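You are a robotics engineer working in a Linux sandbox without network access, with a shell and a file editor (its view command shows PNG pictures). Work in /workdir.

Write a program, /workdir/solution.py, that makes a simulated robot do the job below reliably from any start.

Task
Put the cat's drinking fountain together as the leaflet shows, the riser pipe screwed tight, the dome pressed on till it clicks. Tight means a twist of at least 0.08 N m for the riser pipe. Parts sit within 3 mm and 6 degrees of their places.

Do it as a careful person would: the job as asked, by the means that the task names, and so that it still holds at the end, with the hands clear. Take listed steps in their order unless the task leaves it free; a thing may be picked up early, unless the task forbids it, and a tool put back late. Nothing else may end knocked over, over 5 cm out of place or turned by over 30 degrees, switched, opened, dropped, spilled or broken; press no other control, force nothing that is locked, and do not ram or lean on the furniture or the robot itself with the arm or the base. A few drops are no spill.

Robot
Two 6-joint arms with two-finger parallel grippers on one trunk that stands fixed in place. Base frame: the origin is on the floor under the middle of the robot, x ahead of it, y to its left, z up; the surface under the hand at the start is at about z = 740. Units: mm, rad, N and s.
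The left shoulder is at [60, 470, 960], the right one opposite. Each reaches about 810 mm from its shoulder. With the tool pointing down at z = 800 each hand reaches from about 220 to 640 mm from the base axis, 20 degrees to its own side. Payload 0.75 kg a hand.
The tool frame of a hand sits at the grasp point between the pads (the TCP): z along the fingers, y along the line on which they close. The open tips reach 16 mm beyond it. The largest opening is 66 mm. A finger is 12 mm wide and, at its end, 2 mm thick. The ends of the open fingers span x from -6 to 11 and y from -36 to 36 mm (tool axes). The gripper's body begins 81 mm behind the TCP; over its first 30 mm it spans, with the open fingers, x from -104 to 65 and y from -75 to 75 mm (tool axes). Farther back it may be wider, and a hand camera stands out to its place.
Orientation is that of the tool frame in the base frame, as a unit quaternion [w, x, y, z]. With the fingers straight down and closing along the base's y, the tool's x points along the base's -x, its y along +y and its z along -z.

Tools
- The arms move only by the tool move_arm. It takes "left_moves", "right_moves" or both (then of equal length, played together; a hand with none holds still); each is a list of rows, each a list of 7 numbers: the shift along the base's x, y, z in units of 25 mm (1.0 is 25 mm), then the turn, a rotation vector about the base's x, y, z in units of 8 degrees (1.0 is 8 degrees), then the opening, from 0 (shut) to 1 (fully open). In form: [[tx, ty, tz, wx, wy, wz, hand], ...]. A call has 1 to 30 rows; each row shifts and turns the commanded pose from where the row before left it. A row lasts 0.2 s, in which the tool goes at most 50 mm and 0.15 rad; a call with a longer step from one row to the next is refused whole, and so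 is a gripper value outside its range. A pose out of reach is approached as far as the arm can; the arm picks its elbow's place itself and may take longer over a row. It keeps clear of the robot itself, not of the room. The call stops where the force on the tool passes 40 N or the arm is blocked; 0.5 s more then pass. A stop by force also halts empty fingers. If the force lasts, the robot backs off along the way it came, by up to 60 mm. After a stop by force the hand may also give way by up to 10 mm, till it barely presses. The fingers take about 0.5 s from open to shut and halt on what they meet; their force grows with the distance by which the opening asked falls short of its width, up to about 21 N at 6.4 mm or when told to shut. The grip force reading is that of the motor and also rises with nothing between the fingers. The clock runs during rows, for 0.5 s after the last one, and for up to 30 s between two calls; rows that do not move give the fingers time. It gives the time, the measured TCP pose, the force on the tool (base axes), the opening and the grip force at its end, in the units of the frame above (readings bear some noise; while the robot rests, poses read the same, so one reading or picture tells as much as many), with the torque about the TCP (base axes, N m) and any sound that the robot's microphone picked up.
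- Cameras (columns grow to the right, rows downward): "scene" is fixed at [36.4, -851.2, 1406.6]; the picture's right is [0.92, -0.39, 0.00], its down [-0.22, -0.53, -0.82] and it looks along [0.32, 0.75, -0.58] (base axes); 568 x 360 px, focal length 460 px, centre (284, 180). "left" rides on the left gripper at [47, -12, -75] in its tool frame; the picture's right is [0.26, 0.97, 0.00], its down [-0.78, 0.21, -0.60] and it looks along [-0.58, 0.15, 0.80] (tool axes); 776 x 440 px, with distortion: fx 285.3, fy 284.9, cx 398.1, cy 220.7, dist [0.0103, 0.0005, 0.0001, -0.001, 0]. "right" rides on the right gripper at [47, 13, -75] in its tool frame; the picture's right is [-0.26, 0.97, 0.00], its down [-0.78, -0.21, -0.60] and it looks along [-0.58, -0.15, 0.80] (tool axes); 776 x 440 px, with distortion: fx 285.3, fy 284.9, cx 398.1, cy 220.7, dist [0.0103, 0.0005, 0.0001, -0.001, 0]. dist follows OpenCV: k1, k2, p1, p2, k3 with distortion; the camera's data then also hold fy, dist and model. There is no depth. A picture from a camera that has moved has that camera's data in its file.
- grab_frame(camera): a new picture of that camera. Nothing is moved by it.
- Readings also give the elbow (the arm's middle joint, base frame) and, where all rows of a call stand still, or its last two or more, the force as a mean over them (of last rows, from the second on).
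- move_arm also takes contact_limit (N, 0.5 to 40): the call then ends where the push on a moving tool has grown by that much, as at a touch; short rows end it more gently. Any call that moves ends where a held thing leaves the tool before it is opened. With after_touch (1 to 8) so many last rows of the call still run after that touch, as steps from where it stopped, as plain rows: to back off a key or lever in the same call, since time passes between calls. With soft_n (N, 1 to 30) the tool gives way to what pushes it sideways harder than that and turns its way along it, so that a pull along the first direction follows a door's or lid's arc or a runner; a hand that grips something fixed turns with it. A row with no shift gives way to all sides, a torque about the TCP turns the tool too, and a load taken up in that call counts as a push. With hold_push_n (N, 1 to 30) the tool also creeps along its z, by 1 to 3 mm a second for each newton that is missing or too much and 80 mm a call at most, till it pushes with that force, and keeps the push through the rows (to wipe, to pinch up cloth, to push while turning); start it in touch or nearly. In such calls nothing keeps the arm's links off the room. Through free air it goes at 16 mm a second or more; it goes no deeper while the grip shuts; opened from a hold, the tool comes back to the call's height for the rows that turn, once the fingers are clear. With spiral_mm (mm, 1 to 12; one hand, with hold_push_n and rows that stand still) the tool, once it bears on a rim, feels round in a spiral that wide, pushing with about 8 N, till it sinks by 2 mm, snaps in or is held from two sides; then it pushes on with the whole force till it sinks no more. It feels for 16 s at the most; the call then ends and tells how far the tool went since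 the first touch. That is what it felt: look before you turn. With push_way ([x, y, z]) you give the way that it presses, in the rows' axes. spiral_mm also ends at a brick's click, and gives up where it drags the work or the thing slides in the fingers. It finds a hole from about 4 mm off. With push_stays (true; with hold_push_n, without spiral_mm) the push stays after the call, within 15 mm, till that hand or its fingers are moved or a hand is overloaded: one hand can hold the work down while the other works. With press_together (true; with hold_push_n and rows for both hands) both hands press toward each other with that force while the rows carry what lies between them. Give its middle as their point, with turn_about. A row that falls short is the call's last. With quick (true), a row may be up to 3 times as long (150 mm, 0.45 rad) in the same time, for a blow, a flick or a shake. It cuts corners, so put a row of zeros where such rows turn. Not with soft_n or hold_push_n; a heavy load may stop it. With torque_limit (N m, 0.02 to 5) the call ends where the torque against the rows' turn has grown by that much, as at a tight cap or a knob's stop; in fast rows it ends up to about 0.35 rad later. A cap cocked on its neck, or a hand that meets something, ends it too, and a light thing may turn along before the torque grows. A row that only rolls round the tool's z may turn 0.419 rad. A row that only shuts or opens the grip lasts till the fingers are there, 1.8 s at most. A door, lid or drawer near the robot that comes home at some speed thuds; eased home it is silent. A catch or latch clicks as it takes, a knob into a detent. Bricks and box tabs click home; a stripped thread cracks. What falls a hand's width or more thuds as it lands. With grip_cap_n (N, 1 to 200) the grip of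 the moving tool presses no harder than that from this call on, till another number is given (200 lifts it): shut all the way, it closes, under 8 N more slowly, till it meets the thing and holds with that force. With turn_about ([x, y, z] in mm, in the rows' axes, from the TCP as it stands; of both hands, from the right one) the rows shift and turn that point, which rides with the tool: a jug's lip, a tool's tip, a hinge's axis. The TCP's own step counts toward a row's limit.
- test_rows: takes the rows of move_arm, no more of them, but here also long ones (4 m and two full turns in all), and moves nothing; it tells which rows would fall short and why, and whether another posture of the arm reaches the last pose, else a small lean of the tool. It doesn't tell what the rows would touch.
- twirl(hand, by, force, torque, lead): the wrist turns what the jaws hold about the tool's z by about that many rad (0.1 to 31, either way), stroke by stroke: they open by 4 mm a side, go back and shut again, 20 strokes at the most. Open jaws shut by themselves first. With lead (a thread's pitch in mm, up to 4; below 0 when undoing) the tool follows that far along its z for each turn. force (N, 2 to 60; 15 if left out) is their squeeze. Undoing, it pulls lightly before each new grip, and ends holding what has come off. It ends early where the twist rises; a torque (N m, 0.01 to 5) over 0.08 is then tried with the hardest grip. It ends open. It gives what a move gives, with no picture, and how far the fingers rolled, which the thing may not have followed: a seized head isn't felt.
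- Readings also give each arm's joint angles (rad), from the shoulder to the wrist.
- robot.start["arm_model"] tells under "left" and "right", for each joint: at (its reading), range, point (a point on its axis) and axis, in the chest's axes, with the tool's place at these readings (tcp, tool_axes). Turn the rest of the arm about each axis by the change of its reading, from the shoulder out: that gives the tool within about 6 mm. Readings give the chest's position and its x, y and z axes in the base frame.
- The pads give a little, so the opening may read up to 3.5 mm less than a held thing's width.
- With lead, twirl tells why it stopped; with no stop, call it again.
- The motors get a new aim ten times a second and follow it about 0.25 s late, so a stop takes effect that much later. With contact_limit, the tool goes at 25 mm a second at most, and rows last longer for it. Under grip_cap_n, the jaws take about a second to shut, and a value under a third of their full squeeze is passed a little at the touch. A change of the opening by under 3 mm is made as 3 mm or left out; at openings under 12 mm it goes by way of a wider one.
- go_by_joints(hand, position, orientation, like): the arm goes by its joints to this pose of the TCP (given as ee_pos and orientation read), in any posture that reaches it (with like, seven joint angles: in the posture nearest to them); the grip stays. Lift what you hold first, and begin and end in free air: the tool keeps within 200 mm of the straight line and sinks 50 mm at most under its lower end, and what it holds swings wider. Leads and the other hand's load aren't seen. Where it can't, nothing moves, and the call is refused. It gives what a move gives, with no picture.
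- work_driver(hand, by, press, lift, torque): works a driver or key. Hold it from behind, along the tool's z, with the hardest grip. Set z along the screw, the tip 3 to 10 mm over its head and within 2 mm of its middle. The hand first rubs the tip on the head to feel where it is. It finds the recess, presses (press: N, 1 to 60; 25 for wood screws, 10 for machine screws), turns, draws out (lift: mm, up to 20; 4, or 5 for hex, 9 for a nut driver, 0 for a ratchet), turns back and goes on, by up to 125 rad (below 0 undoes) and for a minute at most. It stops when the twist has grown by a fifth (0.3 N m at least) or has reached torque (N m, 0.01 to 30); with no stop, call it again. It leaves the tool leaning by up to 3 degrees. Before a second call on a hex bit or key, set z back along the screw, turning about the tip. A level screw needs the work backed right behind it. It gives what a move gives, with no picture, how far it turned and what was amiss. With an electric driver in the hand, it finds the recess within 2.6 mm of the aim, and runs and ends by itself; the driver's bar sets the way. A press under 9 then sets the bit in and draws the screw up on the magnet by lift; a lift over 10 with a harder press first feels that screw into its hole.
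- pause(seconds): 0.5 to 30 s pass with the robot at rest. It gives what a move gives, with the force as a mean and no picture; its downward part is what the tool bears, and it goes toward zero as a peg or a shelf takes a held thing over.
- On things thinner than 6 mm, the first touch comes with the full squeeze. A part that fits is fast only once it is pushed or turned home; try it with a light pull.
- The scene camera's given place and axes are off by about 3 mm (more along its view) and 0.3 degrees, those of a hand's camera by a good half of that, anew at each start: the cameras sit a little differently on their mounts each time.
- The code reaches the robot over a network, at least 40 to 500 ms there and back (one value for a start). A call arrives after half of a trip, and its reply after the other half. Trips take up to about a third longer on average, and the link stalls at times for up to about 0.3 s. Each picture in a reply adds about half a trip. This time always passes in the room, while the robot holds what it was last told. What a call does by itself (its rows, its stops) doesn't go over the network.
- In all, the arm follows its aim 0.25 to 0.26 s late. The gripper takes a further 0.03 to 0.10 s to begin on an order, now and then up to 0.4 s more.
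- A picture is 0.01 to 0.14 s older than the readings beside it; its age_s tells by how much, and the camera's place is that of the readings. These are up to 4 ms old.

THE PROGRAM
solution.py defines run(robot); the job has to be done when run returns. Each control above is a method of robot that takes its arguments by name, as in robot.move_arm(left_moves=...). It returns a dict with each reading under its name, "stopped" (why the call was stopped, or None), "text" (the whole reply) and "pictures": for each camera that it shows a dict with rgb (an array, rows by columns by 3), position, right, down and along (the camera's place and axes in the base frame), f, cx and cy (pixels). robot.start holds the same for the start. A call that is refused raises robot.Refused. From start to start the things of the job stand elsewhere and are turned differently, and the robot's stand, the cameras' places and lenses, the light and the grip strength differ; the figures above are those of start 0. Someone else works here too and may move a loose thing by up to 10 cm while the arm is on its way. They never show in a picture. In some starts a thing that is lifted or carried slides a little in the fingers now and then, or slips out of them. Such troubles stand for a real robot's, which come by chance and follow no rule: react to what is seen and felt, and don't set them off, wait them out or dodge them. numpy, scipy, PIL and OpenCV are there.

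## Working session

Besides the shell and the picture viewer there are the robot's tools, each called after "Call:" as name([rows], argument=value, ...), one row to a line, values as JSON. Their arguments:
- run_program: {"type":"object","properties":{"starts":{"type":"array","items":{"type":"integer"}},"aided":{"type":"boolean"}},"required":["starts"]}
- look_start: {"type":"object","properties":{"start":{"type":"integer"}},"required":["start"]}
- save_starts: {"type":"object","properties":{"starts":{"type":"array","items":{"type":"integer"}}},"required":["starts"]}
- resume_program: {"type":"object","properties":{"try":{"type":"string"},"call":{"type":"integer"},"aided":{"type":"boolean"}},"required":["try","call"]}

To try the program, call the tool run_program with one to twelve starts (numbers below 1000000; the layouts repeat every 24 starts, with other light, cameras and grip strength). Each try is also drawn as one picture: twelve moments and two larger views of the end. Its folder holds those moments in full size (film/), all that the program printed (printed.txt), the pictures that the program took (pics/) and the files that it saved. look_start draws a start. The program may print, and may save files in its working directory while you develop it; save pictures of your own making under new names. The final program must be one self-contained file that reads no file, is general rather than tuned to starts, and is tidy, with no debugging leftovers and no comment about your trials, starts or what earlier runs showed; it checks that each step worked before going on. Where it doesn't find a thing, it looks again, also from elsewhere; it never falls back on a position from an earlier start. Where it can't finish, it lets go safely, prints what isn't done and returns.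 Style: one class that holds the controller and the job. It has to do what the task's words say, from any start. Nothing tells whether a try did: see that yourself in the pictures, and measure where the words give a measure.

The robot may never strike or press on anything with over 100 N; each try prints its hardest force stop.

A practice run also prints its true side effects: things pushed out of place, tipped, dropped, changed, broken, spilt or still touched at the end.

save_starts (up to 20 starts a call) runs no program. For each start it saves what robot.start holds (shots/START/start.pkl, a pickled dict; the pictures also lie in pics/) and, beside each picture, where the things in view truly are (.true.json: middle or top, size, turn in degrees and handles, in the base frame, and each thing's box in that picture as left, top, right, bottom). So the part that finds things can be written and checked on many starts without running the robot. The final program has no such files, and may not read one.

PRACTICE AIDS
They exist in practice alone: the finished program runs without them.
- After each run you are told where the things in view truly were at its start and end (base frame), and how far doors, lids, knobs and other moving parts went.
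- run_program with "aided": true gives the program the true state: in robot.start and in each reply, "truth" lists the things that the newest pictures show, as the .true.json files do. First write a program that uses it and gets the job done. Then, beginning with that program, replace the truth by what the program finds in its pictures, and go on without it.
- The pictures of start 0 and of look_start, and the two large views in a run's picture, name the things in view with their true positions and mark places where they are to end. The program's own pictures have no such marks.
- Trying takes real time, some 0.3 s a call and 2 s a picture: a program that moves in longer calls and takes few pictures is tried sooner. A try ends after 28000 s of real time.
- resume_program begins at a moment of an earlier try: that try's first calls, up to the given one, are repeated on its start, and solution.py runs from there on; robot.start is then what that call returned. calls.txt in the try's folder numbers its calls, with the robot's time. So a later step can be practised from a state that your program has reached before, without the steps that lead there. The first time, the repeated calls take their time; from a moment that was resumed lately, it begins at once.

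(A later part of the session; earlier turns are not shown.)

Call:
run_program(starts=[25,2,4,5,6,8,9,10,11,14,20,21], aided=true)

```text
start 25: the program ran to its end; ended at 702 s after 350 calls; force stops 0; side effects: none; picture: runs/032_start25/film.png
truly, at the start (base frame, mm): fountain basin middle [538.0, -28.0, 771.0], turned -173.0 degrees; water pump middle [535.0, 174.0, 764.0], turned -82.0 degrees; foam block middle [323.0, 194.0, 755.0], turned -2.0 degrees; foam block middle [467.0, 157.0, 759.0], turned -84.0 degrees; filter deck middle [653.0, 257.0, 752.0], turned -90.0 degrees; carbon filter middle [502.0, 350.0, 751.0], turned -93.0 degrees; carbon filter middle [502.0, 273.0, 751.0], turned -87.0 degrees; drinking dish middle [660.0, -343.0, 757.0], turned -92.0 degrees; spacer middle [353.0, -323.0, 751.0], turned 94.0 degrees; cascade saucer middle [511.0, -265.0, 753.0], turned -92.0 degrees; riser pipe middle [483.0, -358.0, 791.0], turned -92.0 degrees; bubbler dome middle [502.0, -429.0, 755.0], turned -92.0 degrees; filter tray middle [585.0, 257.0, 745.0], turned -90.0 degrees; dish tray middle [596.0, -340.0, 749.0], turned -92.0 degrees
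truly, at the end (base frame, mm): fountain basin middle [332.0, -5.0, 771.0], turned -172.0 degrees; filter deck middle [334.0, -6.0, 790.0], turned -172.0 degrees; carbon filter middle [389.0, 1.0, 794.0], turned -172.0 degrees; carbon filter middle [279.0, -14.0, 793.0], turned -172.0 degrees; drinking dish middle [657.0, -342.0, 757.0], turned -95.0 degrees; spacer middle [353.0, -323.0, 751.0], turned 94.0 degrees; cascade saucer middle [511.0, -265.0, 753.0], turned -92.0 degrees; riser pipe middle [333.0, -6.0, 826.0], turned 141.0 degrees; bubbler dome middle [502.0, -429.0, 755.0], turned -92.0 degrees; dish tray middle [596.0, -340.0, 749.0], turned -92.0 degrees; fountain leaflet middle [865.0, -33.0, 873.0], turned -90.0 degrees; filter tray middle [585.0, 257.0, 745.0], turned -90.0 degrees
pped in row 6 (right hand): the held thing left the tool; the commanded pose is now the measured one']
the dish slipped out of the fingers
Traceback (most recent call last):
  File "solution.py", line 1525, in run
    try: f.run()
         ~~~~~^^
  File "solution.py", line 1420, in run
    self.work()
    ~~~~~~~~~^^
  File "solution.py", line 1404, in work
    self.install(name)
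    ~~~~~~~~~~~~^^^^^^
  File "solution.py", line 1517, in install
    super().install(name)
    ~~~~~~~~~~~~~~~^^^^^^
  File "solution.py", line 1389, in install
    if self.fit_in(name):
       ~~~~~~~~~~~^^^^^^
  File "solution.py", line 1370, in fit_in
    hand = self.held_by('left') and 'left' or self.held_by('right') and 'right' or self.pick(name)
                                                                                   ~~~~~~~~~^^^^^^
  File "solution.py", line 1193, in pick
    self.look_ahead(name)
    ~~~~~~~~~~~~~~~^^^^^^
  File "solution.py", line 1183, in look_ahead
    way = self.plan_grip(name)
  File "solution.py", line 1494, in plan_grip
    w=super().plan_grip(name); print('   plan',name,w.hand,'cost',round(w.cost),'lean',round(np.pi-tilt_of(w.grip),2),'seat',w.seat[:3,3],round(yaw_of(w.seat),2),'room',round(s.room(s.where(name)@w.grip,w.opening,[name]),1),round(s.room(s.where(s.things[name].task.on)@w.seat@w.grip,s.things[name].task.width+6,[name]),1)); return w
  File "solution.py", line 1154, in plan_grip
    task, start, base = thing.task, self.where(name), self.where(thing.task.on)
                                    ~~~~~~~~~~^^^^^^
  File "solution.py", line 675, in where
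    return self.where(self.things[name].parent) @ self.things[name].offset
           ~~~~~~~~~~~~~~~~~~~~~~~~~~~~~~~~~~~~~^~~~~~~~~~~~~~~~~~~~~~~~~~
ValueError: matmul: Input operand 1 does not have enough dimensions (has 0, gufunc core with signature (n?,k),(k,m?)->(n?,m?) requires 1)
      truth filter 1 [279.0, -14.0, 793.0] [786.0, 801.0] -172.0 0 err [-2.5  0.7  2.6] 0.1
      truth filter 2 [389.0, 1.0, 794.0] [786.0, 802.0] -172.0 1 err [-2.9  1.   2.7] 0.2
=== end at call 350, t 702.2
[-13.7   1.9   1.6  42.9  -0.5  22.3   0.    0.3  -0.5  -1.3  -3.4   0.    0.4   0.3  -2.6  -0.5  -0.1  -1.4  -0.   -0.   -0.   -0.   -0.    0. ] [ 6.5 -1.9 -8.1 -5.6  6.6  1.7  4.8 12.   8.   3.5  3.4  5.1]
[-5.1 -1.1 -5.4 14.3 18.1 -0.2  0.   0.3 -0.7 -3.8 -4.2  0.  -1.8 -3.1  3.  -4.2  1.3 -0.2  0.1 -0.  -0.5 -0.4  0.1 -0. ] [ 0.   0.   0.   0.   0.   0.   3.7 14.   7.9  1.1  1.4  5.2]

start 2: the program ran to its end; ended at 905 s after 445 calls; force stops 0; side effects: none; picture: runs/032_start2/film.png
truly, at the start (base frame, mm): fountain basin middle [604.0, 37.0, 771.0], turned 157.0 degrees; water pump middle [535.0, 224.0, 764.0], turned -82.0 degrees; foam block middle [404.0, 260.0, 755.0], turned -45.0 degrees; foam block middle [467.0, 207.0, 759.0], turned -84.0 degrees; filter deck middle [653.0, 307.0, 752.0], turned -90.0 degrees; carbon filter middle [502.0, 400.0, 751.0], turned -93.0 degrees; carbon filter middle [502.0, 323.0, 751.0], turned -87.0 degrees; drinking dish middle [650.0, -273.0, 757.0], turned -90.0 degrees; spacer middle [516.0, -294.0, 755.0], turned 95.0 degrees; cascade saucer middle [498.0, -201.0, 753.0], turned -90.0 degrees; riser pipe middle [473.0, -295.0, 791.0], turned -90.0 degrees; bubbler dome middle [495.0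, -365.0, 755.0], turned -90.0 degrees; filter tray middle [585.0, 307.0, 745.0], turned -90.0 degrees
truly, at the end (base frame, mm): fountain basin middle [336.0, 21.0, 771.0], turned 159.0 degrees; filter deck middle [337.0, 22.0, 790.0], turned 158.0 degrees; carbon filter middle [389.0, 1.0, 794.0], turned 158.0 degrees; carbon filter middle [286.0, 42.0, 794.0], turned -21.0 degrees; drinking dish middle [337.0, 22.0, 809.0], turned -21.0 degrees; cascade saucer middle [337.0, 21.0, 853.0], turned -58.0 degrees; riser pipe middle [337.0, 21.0, 826.0], turned 135.0 degrees; bubbler dome middle [337.0, 21.0, 874.0], turned -32.0 degrees; filter tray middle [585.0, 307.0, 745.0], turned -90.0 degrees; dish tray middle [585.0, -273.0, 749.0], turned -90.0 degrees
7.2 0.0
   [431] right at [336.9  21.9 927.2] miss [-0.8 -1.4 -0.9 -0.1  0.1 -0. ] gap 47.2 F [-6.3, -11.4, -2.1] t 878.2 
   [432] right at [330.8  12.4 951.2] miss [-0.7 -0.1 -1.   0.2  0.   0. ] gap 65.9 F [7.3, 12.2, 0.8] t 879.8 
   [433] right saw dish:312/0.80 saucer:97/1.00 dome:65/0.95 S 3 cam [-0.   0.1  0.1 -0.   0.   0. ]
      dome off seat [-0.3 -0.2  1.1 -0.5  0.2 -0.1]
      truth spacer [337.0, 22.0, 833.0] [822.0, 844.0] 129.0 0 err [ 0.5 -2.4 -1.9] -89.9
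      truth saucer [337.0, 21.0, 853.0] [844.0, 862.0] -58.0 0 err [-1.1 -2.6  0.3] -82.0
      truth dome [337.0, 21.0, 876.0] [864.0, 887.0] -32.0 0 err [-1.2 -2.2  0.6] -78.9
=== press at call 433, t 879.8
   [434] right at [336.2  21.1 916.6] miss [-0.9 -1.5 -1.1 -0.3  0.2  0.1] gap 0.0 F [-5.7, -9.5, -0.5] t 883.0 
   [435] right at [337.9  23.8 904. ] miss [ 0.8  1.2 -2.7 -0.  -0.1  0.1] gap 0.0 F [4.2, 8.2, 7.2] t 885.1 
   [436] right at [337.9  23.6 904.2] miss [ 0.7  1.   1.5  0.3 -0.2  0.1] gap 0.0 F [7.7, 12.6, 0.6] t 886.8 
   [438] move_arm None ['heard: snap']
   [439] right at [337.1  22.3 923.1] miss [ -0.1  -0.3 -29.5  -0.1   0.1  -0. ] gap 0.0 F [-5.9, -12.0, -1.9] t 894.5 
   [440] right at [329.1   7.5 946.9] miss [ 0.1 -0.4 -1.2 -0.1 -0.1  0. ] gap 65.5 F [6.8, 12.8, 1.2] t 896.1 
   [441] right saw dish:354/0.83 saucer:97/1.00 dome:65/0.95 S 7 cam [-0.1 -0.3  0.1  0.  -0.  -0. ]
      dome off seat [-0.3 -0.3  0.8 -0.7  0.3 -0.1]
   [442] left grip 66.0 gap 65.9 0.0
   [443] left at [290.7 399.7 988.3] miss [ 0.7 -0.3 -1.7  0.1  0.4  0.2] gap 65.9 F [-3.8, 1.5, -1.7] t 899.5 
   [444] right grip 66.0 gap 65.5 0.0
   [445] right at [ 291.4 -399.9  990.3] miss [ 1.3 -0.2  0.4 -0.1 -0.2 -0.4] gap 65.5 F [3.6, 2.1, 1.3] t 904.5 
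The fountain is put together.
      truth spacer [337.0, 21.0, 833.0] [822.0, 844.0] 130.0 0 err [ 0.5 -1.2 -1.9] 89.2
      truth saucer [337.0, 21.0, 853.0] [844.0, 862.0] -58.0 0 err [-1.  -2.3  0.4] -82.0
      truth dome [337.0, 21.0, 874.0] [863.0, 886.0] -32.0 0 err [-1.2 -2.   1.4] -78.8
=== end at call 445, t 904.5
[  8.9  -2.7  -3.6 -32.6   9.6 -20.2   0.   -0.5  -0.4  -1.3   1.7   0.    1.2   1.8   0.3   3.8  -1.9   0.5  -0.    0.    0.    0.   -0.   -0. ] [ -2.8 -10.6   9.    1.9  -3.7  -9.7   5.6  14.    6.1   3.4   1.7   4.7]
[  0.1  -2.4  -0.6 -12.4  13.2  21.3   0.    0.3  -0.9   2.3   3.9   0.    1.4   1.   -2.    0.8  -0.7   0.1  -0.   -0.    0.    0.   -0.   -0. ] [ 0.2  0.9 -2.5  0.   3.5 -2.5  4.9 12.9  6.   1.1  4.4  3.1]

start 4: the program ran to its end; ended at 709 s after 405 calls; force stops 0; side effects: none; picture: runs/032_start4/film.png
truly, at the start (base frame, mm): fountain basin middle [587.0, -96.0, 771.0], turned 0.0 degrees; water pump middle [535.0, 124.0, 764.0], turned -82.0 degrees; foam block middle [521.0, 249.0, 759.0], turned 106.0 degrees; foam block middle [467.0, 107.0, 759.0], turned -84.0 degrees; filter deck middle [653.0, 207.0, 752.0], turned -90.0 degrees; carbon filter middle [502.0, 300.0, 751.0], turned -93.0 degrees; carbon filter middle [359.0, 166.0, 747.0], turned -19.0 degrees; drinking dish middle [650.0, -373.0, 757.0], turned -90.0 degrees; spacer middle [533.0, -403.0, 755.0], turned -90.0 degrees; cascade saucer middle [498.0, -301.0, 753.0], turned -90.0 degrees; riser pipe middle [473.0, -395.0, 791.0], turned -90.0 degrees; bubbler dome middle [495.0, -465.0, 755.0], turned -90.0 degrees; filter tray middle [585.0, 207.0, 745.0], turned -90.0 degrees
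truly, at the end (base frame, mm): fountain basin middle [339.0, -11.0, 771.0], turned -1.0 degrees; filter deck middle [340.0, -10.0, 790.0], turned 179.0 degrees; carbon filter middle [396.0, -12.0, 794.0], turned 179.0 degrees; carbon filter middle [285.0, -9.0, 794.0], turned -1.0 degrees; drinking dish middle [340.0, -10.0, 809.0], turned -1.0 degrees; spacer middle [339.0, -11.0, 833.0], turned -33.0 degrees; cascade saucer middle [339.0, -11.0, 853.0], turned -50.0 degrees; riser pipe middle [340.0, -10.0, 826.0], turned 119.0 degrees; bubbler dome middle [340.0, -10.0, 874.0], turned -20.0 degrees; dish tray middle [585.0, -373.0, 749.0], turned -90.0 degrees; filter tray middle [585.0, 207.0, 745.0], turned -90.0 degrees
 [390] right grip 46.6 gap 46.1 0.0
   [391] right at [344.4  -7.4 929.4] miss [ 0.6 -0.3 -0.5  0.  -0.2 -0.1] gap 46.1 F [0.7, 0.1, -3.2] t 686.7 
   [392] right at [343.4  -8.4 954.2] miss [-1.  -1.1 -0.2 -0.   0.  -0. ] gap 66.0 F [0.2, 0.8, -3.8] t 688.1 
   [393] right saw dish:385/0.79 saucer:94/1.00 dome:67/0.94 S 4 cam [ 0.   0.   0.3  0.   0.  -0. ]
      dome off seat [-0.2 -0.8  2.4  0.   0.2 -0.2]
      truth spacer [340.0, -11.0, 833.0] [822.0, 844.0] -33.0 0 err [1.8 1.4 0.9] -86.8
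      truth saucer [340.0, -11.0, 853.0] [844.0, 862.0] -50.0 0 err [ 2.1 -0.2  1.1] 80.8
      truth dome [340.0, -11.0, 875.0] [864.0, 887.0] -20.0 0 err [2.1 0.5 2.3] 79.8
=== press at call 393, t 688.1
   [394] right at [344.4  -7.7 919.3] miss [ 0.3 -0.4 -0.   0.  -0.  -0. ] gap 0.0 F [-2.3, -1.8, 1.9] t 690.7 
   [395] right at [344.9  -7.4 909.4] miss [ 0.9 -0.1  1.   0.1 -0.1 -0. ] gap 0.0 F [1.1, 1.4, 2.7] t 692.5 
   [396] right at [344.9  -7.1 904.8] miss [ 0.8  0.2  0.4  0.2 -0.2 -0. ] gap 0.0 F [3.7, 5.0, 7.5] t 694.1 
   [398] move_arm None ['heard: snap']
   [399] right at [343.9  -7.8 938.8] miss [ -0.2  -0.6 -15.5   0.   -0.1  -0. ] gap 0.0 F [-5.1, -9.0, -2.0] t 701.0 
   [400] right at [343.5  -8.4 963.3] miss [-0.4 -0.6 -0.5 -0.1  0.1 -0. ] gap 65.9 F [-6.5, -9.9, -2.5] t 702.4 
   [401] right saw dish:382/0.81 saucer:95/1.00 dome:63/0.97 S 6 cam [0.3 0.  0.2 0.  0.  0. ]
      dome off seat [-0.3 -0.9  2.2 -0.   0.3 -0.2]
   [402] left grip 66.0 gap 66.0 0.0
   [403] left at [290.1 400.2 989.4] miss [ 0.1  0.2 -0.6  0.2  0.2  0.1] gap 66.0 F [-4.4, 2.0, -2.4] t 704.9 
   [404] right grip 66.0 gap 65.9 0.1
   [405] right at [ 288.8 -399.9  989.8] miss [-0.9  0.1  0.2  0.1 -0.  -0.3] gap 65.9 F [4.7, 2.2, 0.9] t 709.3 
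The fountain is put together.
      truth spacer [339.0, -11.0, 833.0] [822.0, 844.0] -33.0 0 err [2.6 1.3 0.9] -86.9
      truth saucer [339.0, -11.0, 853.0] [844.0, 862.0] -50.0 0 err [ 2.8 -0.2  1.1] 80.9
      truth dome [340.0, -10.0, 874.0] [863.0, 885.0] -20.0 0 err [ 1.9 -0.6  3.2] 79.8
=== end at call 405, t 709.3
[ 17.2  -5.9   1.3 -35.7   7.4  68.4   0.    0.2  -1.   -5.2  -0.3   0.    2.   -1.7  -0.8   3.4  -2.9   1.4  -0.   -0.    0.    0.    0.   -0. ] [-1.9 -0.1 -3.1 -2.4  2.5 -4.9  5.7 12.5  8.7  2.9  1.9  6.5]
[ 11.5   0.7  -6.1 -19.1 -21.4 -31.7   0.    0.2  -0.6   2.9   3.3   0.   -1.4   1.1   0.3   0.8  -1.8   0.2   0.    0.    0.   -0.    0.    0. ] [-0.1  0.6 -1.4  0.  -0.5 -2.3  4.  12.3  9.5  1.2  3.5  4.4]

start 5: the program ran to its end; ended at 768 s after 407 calls; force stops 0; side effects: none; picture: runs/032_start5/film.png
truly, at the start (base frame, mm): fountain basin middle [550.0, -3.0, 771.0], turned -91.0 degrees; water pump middle [485.0, 174.0, 764.0], turned -82.0 degrees; foam block middle [335.0, 217.0, 755.0], turned 140.0 degrees; foam block middle [417.0, 157.0, 759.0], turned -84.0 degrees; filter deck middle [603.0, 257.0, 752.0], turned -90.0 degrees; carbon filter middle [442.0, 347.0, 751.0], turned 78.0 degrees; carbon filter middle [452.0, 273.0, 751.0], turned -87.0 degrees; drinking dish middle [600.0, -323.0, 757.0], turned -90.0 degrees; spacer middle [483.0, -353.0, 755.0], turned -90.0 degrees; cascade saucer middle [448.0, -251.0, 753.0], turned -90.0 degrees; riser pipe middle [423.0, -345.0, 791.0], turned -90.0 degrees; bubbler dome middle [445.0, -415.0, 755.0], turned -90.0 degrees; filter tray middle [535.0, 257.0, 745.0], turned -90.0 degrees; dish tray middle [535.0, -323.0, 749.0], turned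 -90.0 degrees
truly, at the end (base frame, mm): fountain basin middle [336.0, -7.0, 771.0], turned -93.0 degrees; filter deck middle [337.0, -6.0, 790.0], turned -94.0 degrees; carbon filter middle [333.0, -62.0, 794.0], turned 87.0 degrees; carbon filter middle [340.0, 49.0, 794.0], turned -93.0 degrees; drinking dish middle [337.0, -6.0, 809.0], turned -93.0 degrees; cascade saucer middle [337.0, -6.0, 853.0], turned -63.0 degrees; riser pipe middle [337.0, -7.0, 826.0], turned 145.0 degrees; bubbler dome middle [337.0, -7.0, 874.0], turned -86.0 degrees; dish tray middle [535.0, -323.0, 749.0], turned -90.0 degrees; filter tray middle [535.0, 257.0, 745.0], turned -90.0 degrees
46.4 0.1
   [392] right at [341.   -5.4 928.5] miss [-1.3  0.3  2.8  0.2  0.3  0.1] gap 46.4 F [1.7, 1.7, -2.7] t 740.9 
   [393] right at [341.1  -5.8 954.6] miss [ 0.1 -0.3  1.1  0.2 -0.1 -0. ] gap 66.0 F [0.5, 0.7, -2.9] t 742.5 
   [394] right saw dish:356/0.83 saucer:100/1.00 dome:67/0.91 S 4 cam [-0.   0.   0.4 -0.  -0.   0. ]
      dome off seat [-0.   0.4  2.6  0.1  0.3 -0. ]
      truth spacer [337.0, -7.0, 833.0] [822.0, 844.0] -39.0 0 err [ 4.3 -0.8  0.7] -84.9
      truth saucer [337.0, -7.0, 853.0] [844.0, 862.0] -63.0 0 err [ 3.4 -1.1  1.3] 89.2
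      truth dome [337.0, -6.0, 876.0] [864.0, 887.0] -85.0 0 err [ 3.9 -1.8  2.6] 80.5
=== press at call 394, t 742.5
   [395] right at [342.1  -5.8 917.4] miss [-1.2 -1.1 -2.1 -0.4  0.3  0.2] gap 0.0 F [-5.5, -7.3, -0.6] t 745.5 
   [396] right at [342.8  -4.6 909.6] miss [-0.5  0.   1.  -0.2  0.2  0.3] gap 0.0 F [-1.3, -1.7, 1.8] t 747.4 
   [397] right at [343.6  -3.8 905.4] miss [ 0.3  0.9  0.7  0.2 -0.1  0.1] gap 0.0 F [3.4, 4.4, 0.9] t 749.2 
   [400] move_arm None ['heard: snap']
   [401] right at [343.3  -5.6 921.6] miss [  0.1  -0.8 -33.   -0.   -0.1   0.3] gap 0.0 F [-4.5, -6.4, -1.7] t 759.0 
   [402] right at [344.9  -4.8 951.7] miss [ 1.5  0.8  5.2  0.  -0.3 -0.1] gap 65.6 F [-2.3, -2.5, -3.1] t 760.6 
   [403] right saw dish:358/0.83 saucer:101/1.00 dome:68/0.90 S 23 cam [-0.3  0.1  0.5 -0.   0.  -0. ]
      dome off seat [-0.4  0.1  2.3 -0.1  0.3  0. ]
   [404] left grip 66.0 gap 66.0 0.1
   [405] left at [289.5 400.9 988.6] miss [-0.5  0.9 -1.3  0.2  0.3 -0.1] gap 66.0 F [-3.9, 2.3, -2.7] t 763.7 
   [406] right grip 66.0 gap 65.6 0.0
   [407] right at [ 285.8 -399.5  985.8] miss [-4.4  0.6 -3.5  0.1 -0.1 -0. ] gap 65.6 F [3.6, 2.9, 0.5] t 768.4 
The fountain is put together.
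      truth spacer [337.0, -6.0, 833.0] [822.0, 844.0] -39.0 0 err [ 4.7 -1.7  0.7] -84.9
      truth saucer [337.0, -6.0, 853.0] [844.0, 862.0] -63.0 0 err [ 3.9 -2.1  1.3] 89.3
      truth dome [337.0, -7.0, 874.0] [863.0, 885.0] -86.0 0 err [ 3.9 -1.1  3.4] 81.6
=== end at call 407, t 768.4
[ -9.2  -0.1  -4.8   9.  -24.6  68.6   0.   -0.   -0.3  -1.6  -3.7   0.    0.    1.7   1.3   2.4  -0.4  -0.9  -0.   -0.    0.    0.    0.    0. ] [ -0.7   0.  -13.5   0.7  11.5   1.    4.   13.8   9.3   2.7   1.4   5.1]
[-21.3  -9.3  10.   40.1 -14.1  73.2   0.    0.6   0.    6.7  -7.3   0.   -1.7   2.1   1.1   1.2  -1.1   1.1  -0.    0.    0.   -0.   -0.   -0. ] [ 0.   0.   0.   0.   0.   0.   6.2 13.   9.6  4.   4.2  4.4]

start 6: the program ran to its end; ended at 368 s after 209 calls; force stops 0; side effects: none; picture: runs/032_start6/film.png
truly, at the start (base frame, mm): fountain basin middle [482.0, 11.0, 771.0], turned 0.0 degrees; water pump middle [485.0, 174.0, 764.0], turned -82.0 degrees; foam block middle [329.0, 179.0, 755.0], turned -5.0 degrees; foam block middle [417.0, 157.0, 759.0], turned -84.0 degrees; filter deck middle [603.0, 257.0, 752.0], turned -90.0 degrees; carbon filter middle [452.0, 350.0, 751.0], turned -93.0 degrees; carbon filter middle [452.0, 273.0, 751.0], turned -87.0 degrees; drinking dish middle [600.0, -323.0, 757.0], turned -90.0 degrees; spacer middle [222.0, -290.0, 751.0], turned -90.0 degrees; cascade saucer middle [448.0, -251.0, 753.0], turned -90.0 degrees; riser pipe middle [423.0, -345.0, 791.0], turned -90.0 degrees; bubbler dome middle [445.0, -415.0, 755.0], turned -90.0 degrees; filter tray middle [535.0, 257.0, 745.0], turned -90.0 degrees; dish tray middle [535.0, -323.0, 749.0], turned -90.0 degrees
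truly, at the end (base frame, mm): fountain basin middle [330.0, 0.0, 771.0], turned 2.0 degrees; water pump middle [460.0, -329.0, 764.0], turned -45.0 degrees; foam block middle [364.0, 1.0, 761.0], turned 2.0 degrees; foam block middle [295.0, -2.0, 761.0], turned -178.0 degrees; filter deck middle [603.0, 257.0, 752.0], turned -90.0 degrees; carbon filter middle [452.0, 350.0, 751.0], turned -93.0 degrees; carbon filter middle [452.0, 273.0, 751.0], turned -87.0 degrees; drinking dish middle [600.0, -323.0, 757.0], turned -90.0 degrees; spacer middle [222.0, -290.0, 751.0], turned -90.0 degrees; cascade saucer middle [448.0, -251.0, 753.0], turned -90.0 degrees; riser pipe middle [460.0, -329.0, 827.0], turned -119.0 degrees; bubbler dome middle [445.0, -415.0, 755.0], turned -90.0 degrees; dish tray middle [535.0, -323.0, 749.0], turned -90.0 degrees; filter tray middle [535.0, 257.0, 745.0], turned -90.0 degrees
cer:50/0.98 filter 1:82/1.00 filter 2:38/1.00 foam 1:18/0.83 S 3 cam [-0.1 -0.2  0.3  0.   0.   0.1]
   [193] left at [291.3 400.  992.5] miss [ 1.3 -0.1  2.7  0.  -0.4 -0.2] gap 65.8 F [4.1, -1.8, 2.0] t 342.0 
   [194] right at [ 239.8 -272.1  997.7] miss [-0.2 -2.  -2.3 -0.2  0.2 -0.2] gap 0.0 F [-3.0, -3.4, -2.7] t 344.2 
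   [195] right saw basin:70/0.66 spacer:59/0.85 S 2 cam [ 0.   0.2 -0.2 -0.1  0.1  0.1]
   [196] right at [ 530.1 -269.  1001.4] miss [ 0.   1.1  1.2  0.1 -0.  -0.2] gap 0.0 F [-8.6, -2.7, -2.8] t 348.0 
   [197] right saw dish:410/0.93 S 5 cam [-0.3  0.2  0.4  0.1 -0.1  0. ]
   [198] right at [ 331.  -430.9  981.5] miss [ 0.8 -0.7  1.6 -0.1 -0.3  0.2] gap 66.1 F [4.8, 1.4, -0.5] t 351.4 
   [199] right saw dish:202/0.87 dome:36/0.92 S 4 cam [ 0.2  0.1  0.4  0.1 -0.1 -0. ]
   [200] right at [ 451.  -398.3  929. ] miss [ 1.2  1.8 -0.8 -0.1  0.1  0.1] gap 66.1 F [-5.6, -1.4, -0.7] t 354.1 
   [201] right saw dish:249/0.78 saucer:76/1.00 dome:45/0.96 S 2 cam [-0.5 -0.  -0.1 -0.   0.   0. ]
   [202] right at [ 430.  -180.8  931.6] miss [-0.2 -0.8  1.6  0.2 -0.3 -0.3] gap 66.1 F [-6.6, -4.7, -0.9] t 357.5 
   [203] right saw basin:48/0.60 saucer:100/1.00 dome:36/0.92 foam 1:26/0.81 S 4 cam [-0.  -0.4 -0.2  0.  -0.   0.1]
   [204] right at [260.5 -60.9 960.2] miss [ 0.4 -1.   0.1  0.1  0.  -0. ] gap 66.1 F [-2.9, -8.7, -1.5] t 360.9 
   [205] right saw basin:154/0.75 saucer:63/0.98 filter 1:64/0.89 foam 1:17/0.88 S 5 cam [ 0.4  0.9 -0.4 -0.1  0.   0. ]
I can't find the pipe
   [206] left grip 66.0 gap 65.8 0.1
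   [207] left at [289.9 399.1 988.1] miss [-0.1 -0.9 -1.9  0.3  0.5  0.1] gap 65.8 F [-2.3, 1.2, -0.2] t 364.1 
   [208] right grip 66.0 gap 66.1 0.1
   [209] right at [ 289.7 -399.1  990.1] miss [-0.2  1.3 -0.2  0.1  0.1  0.1] gap 66.1 F [3.4, 1.8, 1.9] t 368.2 
Not done: pipe, deck, filter 1, filter 2, dish, spacer, saucer, dome
      truth foam 1 [364.0, 1.0, 761.0] [746.0, 776.0] 2.0 0 err [2.4 1.3 1. ] -0.1
      truth foam 2 [295.0, -2.0, 761.0] [746.0, 776.0] -178.0 0 err [2.3 2.6 0.2] -0.2
=== end at call 209, t 368.2
[-20.9   5.8 -10.9  68.    1.4 -18.1   0.   -0.6  -0.4   4.5   3.5   0.    0.5  -1.1  -2.4   4.4   1.4  -0.3  -0.   -0.    0.    0.    0.    0.1] [ 1.2  0.4 -5.   1.2 -1.   5.   5.1 10.2  9.4  1.3  2.2  2.6]
[  8.1  -1.4   1.2 -16.3 -23.9 -18.5   0.    0.5   0.    0.3   2.9   0.   -0.7  -0.4   0.2   1.8   2.3   0.8   0.    0.   -0.   -0.1   0.    0. ] [ 2.4 -1.9  0.8 -0.6  0.6  2.7  3.9 11.6 10.3  1.1  3.4  4.5]

start 8: the program ran to its end; ended at 772 s after 415 calls; force stops 0; side effects: none; picture: runs/032_start8/film.png
truly, at the start (base frame, mm): fountain basin middle [561.0, -57.0, 771.0], turned 153.0 degrees; water pump middle [485.0, 124.0, 764.0], turned -82.0 degrees; foam block middle [287.0, 161.0, 755.0], turned 23.0 degrees; foam block middle [417.0, 107.0, 759.0], turned -84.0 degrees; filter deck middle [603.0, 207.0, 752.0], turned -90.0 degrees; carbon filter middle [452.0, 300.0, 751.0], turned -93.0 degrees; carbon filter middle [452.0, 223.0, 751.0], turned -87.0 degrees; drinking dish middle [600.0, -373.0, 757.0], turned -90.0 degrees; spacer middle [369.0, -402.0, 751.0], turned 111.0 degrees; cascade saucer middle [448.0, -301.0, 753.0], turned -90.0 degrees; riser pipe middle [423.0, -395.0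, 791.0], turned -90.0 degrees; bubbler dome middle [445.0, -465.0, 755.0], turned -90.0 degrees; dish tray middle [535.0, -373.0, 749.0], turned -90.0 degrees; filter tray middle [535.0, 207.0, 745.0], turned -90.0 degrees
truly, at the end (base frame, mm): fountain basin middle [339.0, -6.0, 771.0], turned 152.0 degrees; filter deck middle [339.0, -5.0, 790.0], turned 152.0 degrees; carbon filter middle [389.0, -30.0, 794.0], turned 152.0 degrees; carbon filter middle [291.0, 21.0, 794.0], turned 152.0 degrees; drinking dish middle [339.0, -5.0, 809.0], turned -28.0 degrees; spacer middle [340.0, -5.0, 833.0], turned 147.0 degrees; cascade saucer middle [339.0, -5.0, 853.0], turned -57.0 degrees; riser pipe middle [339.0, -6.0, 826.0], turned 134.0 degrees; bubbler dome middle [339.0, -6.0, 874.0], turned -36.0 degrees; dish tray middle [535.0, -373.0, 749.0], turned -90.0 degrees; filter tray middle [535.0, 207.0, 745.0], turned -90.0 degrees

   [399] right grip 46.6 gap 46.7 0.1
   [400] right at [342.9   4.4 928.6] miss [ 0.3 -0.3 -1.   0.  -0.2 -0.1] gap 46.7 F [0.0, 0.0, -3.9] t 745.4 
   [401] right at [343.    4.9 950.5] miss [ 0.2  0.5 -3.   0.  -0.   0.1] gap 65.7 F [-5.2, -7.5, -3.1] t 746.9 
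   [402] right saw dish:287/0.89 saucer:89/1.00 dome:69/0.94 S 7 cam [ 0.1 -0.   0.1 -0.  -0.  -0. ]
      dome off seat [-0.3 -0.7  1.6  0.2  0.2  0.4]
      truth spacer [339.0, -6.0, 833.0] [822.0, 844.0] 148.0 0 err [1.3 6.1 0.1] 65.7
      truth saucer [339.0, -6.0, 853.0] [844.0, 862.0] -56.0 0 err [0.3 4.7 1.1] -89.7
      truth dome [339.0, -6.0, 876.0] [864.0, 887.0] -36.0 0 err [0.2 4.7 2.1] -81.6
=== press at call 402, t 746.9
   [403] right at [341.2   3.3 921.7] miss [ 0.   1.1  2.5  0.5 -0.5  0.2] gap 0.0 F [0.8, 2.0, 2.6] t 749.5 
   [404] right at [340.5   1.9 905.6] miss [-0.7 -0.2 -2.5 -0.1  0.1  0.1] gap 0.0 F [1.9, 2.7, 3.1] t 751.6 
   [405] right at [339.7   0.3 905.7] miss [-1.5 -1.8  1.7 -0.6  0.4  0. ] gap 0.0 F [-4.7, -8.2, -0.7] t 753.1 
   [408] move_arm None ['heard: snap']
   [409] right at [340.1  -0.2 923.7] miss [ -1.3  -2.3 -30.4  -0.1  -0.1  -0. ] gap 0.0 F [-5.5, -9.3, -2.0] t 762.7 
   [410] right at [340.2   0.5 947.4] miss [ 0.1  0.6 -1.3  0.1  0.1  0.3] gap 66.0 F [-2.7, -4.3, -0.3] t 764.2 
   [411] right saw dish:297/0.88 saucer:103/1.00 dome:69/0.97 S 6 cam [-0.  -0.2  0.2 -0.   0.  -0. ]
      dome off seat [-0.5 -0.8  1.2  0.2  0.2  0.4]
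   [412] left grip 66.0 gap 66.0 0.1
   [413] left at [289.8 401.9 987.2] miss [-0.1  1.9 -2.8  0.4  0.5  0.5] gap 66.0 F [-3.3, 1.7, -2.4] t 767.1 
   [414] right grip 66.0 gap 66.0 0.2
   [415] right at [ 287.7 -399.6  989.1] miss [-2.3  0.2 -0.7  0.1  0.   0.3] gap 66.0 F [3.9, 2.2, 2.4] t 771.7 
The fountain is put together.
      truth spacer [340.0, -5.0, 833.0] [822.0, 844.0] 147.0 0 err [0.4 5.2 0.1] 66.7
      truth saucer [339.0, -5.0, 853.0] [844.0, 862.0] -57.0 0 err [0.4 4.  1.2] -88.7
      truth dome [339.0, -6.0, 874.0] [863.0, 885.0] -36.0 0 err [0.2 4.8 2.7] -81.6
=== end at call 415, t 771.7
[ 33.3 -10.7  17.5 -29.8  28.2 -79.1   0.    0.8  -1.9  -3.5  -7.6   0.   -0.9  -0.1   0.1  -0.7  -2.1  -0.7  -0.   -0.   -0.    0.    0.   -0. ] [-2.6 -4.2 -1.4 -2.5  0.3  2.8  2.2 13.1  6.6  4.4  1.   7. ]
[ 34.4  -0.5  -3.8 -35.4 -48.7  -9.9   0.    0.8  -1.8   1.2 -10.3   0.   -0.8  -0.3   1.8  -0.7  -2.9  -0.2  -0.   -0.    0.   -0.    0.   -0. ] [-0.7 -1.9  0.4  0.   0.8  4.4  6.  11.8  8.9  1.5  1.6  2.6]

start 9: the program ran to its end; ended at 512 s after 271 calls; force stops 0; side effects: none; picture: runs/032_start9/film.png
truly, at the start (base frame, mm): fountain basin middle [530.0, -67.0, 771.0], turned -88.0 degrees; water pump middle [485.0, 124.0, 764.0], turned -82.0 degrees; foam block middle [318.0, 170.0, 755.0], turned -120.0 degrees; foam block middle [417.0, 107.0, 759.0], turned -84.0 degrees; filter deck middle [603.0, 207.0, 752.0], turned -90.0 degrees; carbon filter middle [452.0, 300.0, 751.0], turned -93.0 degrees; carbon filter middle [472.0, 232.0, 751.0], turned -97.0 degrees; drinking dish middle [600.0, -373.0, 757.0], turned -90.0 degrees; spacer middle [472.0, -378.0, 755.0], turned 23.0 degrees; cascade saucer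 middle [448.0, -301.0, 753.0], turned -90.0 degrees; riser pipe middle [423.0, -395.0, 791.0], turned -90.0 degrees; bubbler dome middle [445.0, -465.0, 755.0], turned -90.0 degrees; filter tray middle [535.0, 207.0, 745.0], turned -90.0 degrees; dish tray middle [535.0, -373.0, 749.0], turned -90.0 degrees
truly, at the end (base frame, mm): fountain basin middle [305.0, -35.0, 771.0], turned -99.0 degrees; water pump middle [484.0, 124.0, 764.0], turned -86.0 degrees; foam block middle [318.0, 170.0, 755.0], turned -120.0 degrees; foam block middle [417.0, 107.0, 759.0], turned -84.0 degrees; filter deck middle [603.0, 207.0, 752.0], turned -90.0 degrees; carbon filter middle [452.0, 300.0, 751.0], turned -93.0 degrees; carbon filter middle [472.0, 232.0, 751.0], turned -97.0 degrees; drinking dish middle [600.0, -373.0, 757.0], turned -90.0 degrees; spacer middle [472.0, -378.0, 755.0], turned 23.0 degrees; cascade saucer middle [448.0, -301.0, 753.0], turned -90.0 degrees; riser pipe middle [423.0, -395.0, 791.0], turned -90.0 degrees; bubbler dome middle [445.0, -465.0, 755.0], turned -90.0 degrees; dish tray middle [535.0, -373.0, 749.0], turned -90.0 degrees; filter tray middle [535.0, 207.0, 745.0], turned -90.0 degrees
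254] left at [302.  -31.6 791.8] miss [-0.6  0.  -0.6  0.2  0.1 -0. ] gap 35.0 F [-0.5, 1.0, -4.6] t 477.9 
    tuck pump 10 4
   [255] left at [293.8 -30.5 800.3] miss [-0.2 -0.6  0.8 -0.3 -0.   0.2] gap 35.0 F [5.2, -9.7, -3.7] t 480.0 
   [256] left saw pump:110/0.85 S 0 cam [ 0.  0.  0.  0. -0.  0.]
   [257] left at [293.9 -29.4 790.2] miss [-0.1  0.6  0.6  0.1  0.1 -0.2] gap 35.0 F [-3.2, 7.8, 3.8] t 482.9 
   [258] left at [290.5 -24.3 789.6] miss [-1.2  2.6  0.1  0.5  0.1 -0.2] gap 35.0 F [3.1, -8.5, -3.1] t 484.6 
   [259] left at [294.1 -30.  786.2] miss [-2.1  1.8  2.4  0.5  0.1 -0.3] gap 35.0 F [-5.2, 9.8, 6.4] t 487.1 
   [260] left at [296.7 -34.  786.4] miss [ 0.5 -2.1  6.3 -0.4 -0.1  0.1] gap 35.0 F [-3.2, 6.4, 7.7] t 489.0 
   [261] left saw pump:109/0.68 S 1 cam [-0. -0. -0. -0.  0. -0.]
      pump off seat [ 0.7 -2.3  8.2 -0.1 -0.3  0.5]
   [262] left at [296.9 -34.3 791.1] miss [ 0.1 -0.2 -1.2  0.  -0.  -0. ] gap 35.0 F [1.0, -0.7, -4.7] t 491.8 
   [263] left at [482.5 109.9 795.7] miss [ 0.  -1.   0.7  0.2 -0.2  0. ] gap 35.0 F [0.8, -1.5, 2.0] t 496.9 
   [264] left saw deck:216/0.91 foam 1:34/1.00 pump:110/0.95 S 3 cam [-0.2 -0.1 -0.  -0.   0.   0. ]
   [265] left at [483.  111.2 774.9] miss [ 0.4  0.3  2.   0.2  0.  -0.1] gap 35.0 F [-1.0, 1.6, 5.0] t 500.0 
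   [266] left grip 48 gap 48.0 0.1
   [267] left at [482.  111.6 819.7] miss [ 0.1  0.2 -0.3  0.2  0.1 -0.1] gap 48.0 F [-0.4, 0.8, -3.2] t 503.6 
I can't fit the pump
   [268] left grip 66.0 gap 66.0 0.0
   [269] left at [288.8 399.3 988.8] miss [-1.3 -0.8 -1.2 -0.2 -0.9 -0.3] gap 66.0 F [5.1, -2.4, 1.7] t 509.4 
   [270] right grip 66.0 gap 65.8 0.0
   [271] right at [ 291.1 -400.6  988.5] miss [ 1.1 -0.5 -1.5 -0.1 -0.1 -0.4] gap 65.8 F [-3.6, -3.2, -3.0] t 511.8 
Not done: pump, foam 1, foam 2, pipe, deck, filter 1, filter 2, dish, spacer, saucer, dome
      truth basin [305.0, -35.0, 771.0] [740.0, 802.0] -99.0 0 err [-7.7  7.5 -0. ] 0.7
      truth pump [484.0, 122.0, 785.0] [764.0, 806.0] -86.0 1 err [ -1.3  -6.4 -21. ] 0.1
=== end at call 271, t 511.8
[ -8.   -0.4  -2.8 -19.2  -8.8  -6.8   0.   -0.7   1.5  -9.8   6.7   0.    0.6   3.    0.5  -0.1  -1.6   1.2  -0.   -0.    0.   -0.    0.   -0. ] [ -0.6 -18.6  22.3  -2.3  -6.7  -1.5   5.3  15.    7.2   3.9   1.8   5. ]
[ -1.9  -7.    0.3  60.1  -0.7 -23.4   0.   -0.3   0.6  -1.7  -1.8   0.   -0.3  -0.4   0.4  -1.2   2.4   0.3   0.   -0.    0.    0.    0.   -0. ] [ 1.7 -0.8  4.5  0.  -6.  -3.2  5.6  9.5 10.8  1.3  2.3  5.1]

start 10: the program ran to its end; ended at 137 s after 64 calls; force stops 0; side effects: none; picture: runs/032_start10/film.png
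truly, at the start (base frame, mm): fountain basin middle [559.0, -69.0, 771.0], turned 107.0 degrees; water pump middle [485.0, 124.0, 764.0], turned -82.0 degrees; foam block middle [280.0, 159.0, 755.0], turned 71.0 degrees; foam block middle [417.0, 107.0, 759.0], turned -84.0 degrees; filter deck middle [603.0, 207.0, 752.0], turned -90.0 degrees; carbon filter middle [452.0, 300.0, 751.0], turned -93.0 degrees; carbon filter middle [452.0, 223.0, 751.0], turned -87.0 degrees; drinking dish middle [600.0, -373.0, 757.0], turned -90.0 degrees; spacer middle [481.0, -391.0, 755.0], turned 57.0 degrees; cascade saucer middle [448.0, -301.0, 753.0], turned -90.0 degrees; riser pipe middle [423.0, -395.0, 791.0], turned -90.0 degrees; bubbler dome middle [445.0, -465.0, 755.0], turned -90.0 degrees; filter tray middle [535.0, 207.0, 745.0], turned -90.0 degrees; dish tray middle [535.0, -373.0, 749.0], turned -90.0 degrees
truly, at the end (base frame, mm): fountain basin middle [317.0, -10.0, 771.0], turned 83.0 degrees; water pump middle [484.0, 128.0, 764.0], turned -83.0 degrees; foam block middle [280.0, 159.0, 755.0], turned 71.0 degrees; foam block middle [415.0, 112.0, 759.0], turned -85.0 degrees; filter deck middle [603.0, 209.0, 752.0], turned -91.0 degrees; drinking dish middle [600.0, -373.0, 757.0], turned -90.0 degrees; spacer middle [481.0, -391.0, 755.0], turned 57.0 degrees; cascade saucer middle [448.0, -301.0, 753.0], turned -90.0 degrees; riser pipe middle [423.0, -395.0, 791.0], turned -90.0 degrees; bubbler dome middle [445.0, -465.0, 755.0], turned -90.0 degrees; dish tray middle [535.0, -373.0, 749.0], turned -90.0 degrees; filter tray middle [535.0, 210.0, 745.0], turned -91.0 degrees
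0.1 -1.6  0.2  0.2  0.1] gap 65.8 F [4.4, -4.5, 0.2] t 107.8 
   [50] left saw deck:305/0.90 filter 1:101/0.91 filter 2:101/0.91 foam 2:20/1.00 S 11 cam [ 0.2 -0.8 -0.3 -0.2  0.   0.1]
   [50] left saw pump:39/0.92 S 0 cam [-0.  0. -0. -0. -0.  0.]
   plan pump left cost 22 lean 0.0 seat [0. 0. 6.] 0.0 room 18.1 25.4
   [51] left at [476.7 130.3 822.6] miss [ 2.5  2.3  1.4 -0.1 -0.2  0.8] gap 65.8 F [0.9, -0.1, 1.7] t 112.9 
   [52] left saw deck:243/0.93 foam 1:31/1.00 S 3 cam [-0.1 -0.6 -0.2  0.  -0.   0.1]
   [52] NOT SEEN pump
   [53] left at [475.5 129.  943.7] miss [ 1.4  1.5 -2.4  0.3  0.2  0.4] gap 65.8 F [0.3, -0.9, -4.2] t 116.4 
   [54] left saw basin:59/0.53 deck:245/1.00 foam 1:28/0.93 S 2 cam [-0.  -0.1 -0.3 -0.   0.   0. ]
   [55] left at [298.1 270.3 999.9] miss [-1.9 -0.1 -0.3 -0.1  0.1 -0.1] gap 65.8 F [5.3, -4.2, -0.1] t 120.4 
   [56] left saw deck:303/0.90 filter 1:99/0.92 filter 2:100/0.91 foam 2:18/1.00 S 8 cam [ 0.2 -0.7 -0.1 -0.1  0.   0.1]
   [56] left saw pump:40/0.80 S 0 cam [-0.  0.  0. -0. -0.  0.]
   plan pump left cost 22 lean 0.0 seat [0. 0. 6.] 0.0 room 18.3 25.4
   [57] left at [477.7 129.  822.8] miss [ 3.1  1.4  1.7 -0.2 -0.2  0.7] gap 65.8 F [0.4, -0.7, 2.9] t 125.5 
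   [58] left saw deck:242/0.94 foam 1:35/1.00 S 2 cam [-0.1 -0.6  0.   0.  -0.   0.1]
   [58] NOT SEEN pump
   [59] left at [475.8 129.4 943.2] miss [ 1.3  2.2 -2.8 -0.1  0.1  0.2] gap 65.8 F [1.2, -0.7, -4.0] t 128.9 
   [60] left saw basin:59/0.53 deck:243/0.99 foam 1:29/0.86 S 2 cam [-0.1 -0.1 -0.3  0.   0.   0. ]
I can't get a good look at the pump
   [61] left grip 66.0 gap 65.8 0.1
   [62] left at [287.6 401.2 989.9] miss [-2.3  0.8 -0.3 -0.   0.1 -0.2] gap 65.8 F [4.0, -1.9, 0.0] t 134.2 
   [63] right grip 66.0 gap 66.0 0.1
   [64] right at [ 292.2 -402.7  987.6] miss [ 2.2 -2.7 -2.4  0.1 -0.  -0.5] gap 66.0 F [-4.1, -1.4, -2.0] t 136.7 
Not done: pump, foam 1, foam 2, pipe, deck, filter 1, filter 2, dish, spacer, saucer, dome
      truth basin [317.0, -10.0, 771.0] [740.0, 802.0] 83.0 0 err [-6.9 -0.1 -0. ] 1.2
=== end at call 64, t 136.7
[ 11.4  -5.3   7.2  -5.6  56.9 -27.1   0.    0.    3.2 -14.3   0.8   0.   -0.7   0.3   1.8   2.4   3.6  -2.5   0.   -0.   -0.   -0.   -0.    0.1] [ 3.2 -1.4 -3.9  0.2  1.8  0.3  6.5 11.5  8.9  1.1  4.1  4.1]
[ 22.5 -12.2  11.8 -13.4  -5.5  31.9   0.    0.2   0.2 -16.3  -0.7   0.    0.3  -1.8  -1.8  -0.9  -0.9  -0.    0.   -0.    0.   -0.    0.    0.1] [ 9.7 -5.9 -4.2 -4.4  3.3  9.4  5.8 11.5  9.3  2.1  3.1  5.9]

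start 11: the program ran to its end; ended at 800 s after 443 calls; force stops 0; side effects: none; picture: runs/032_start11/film.png
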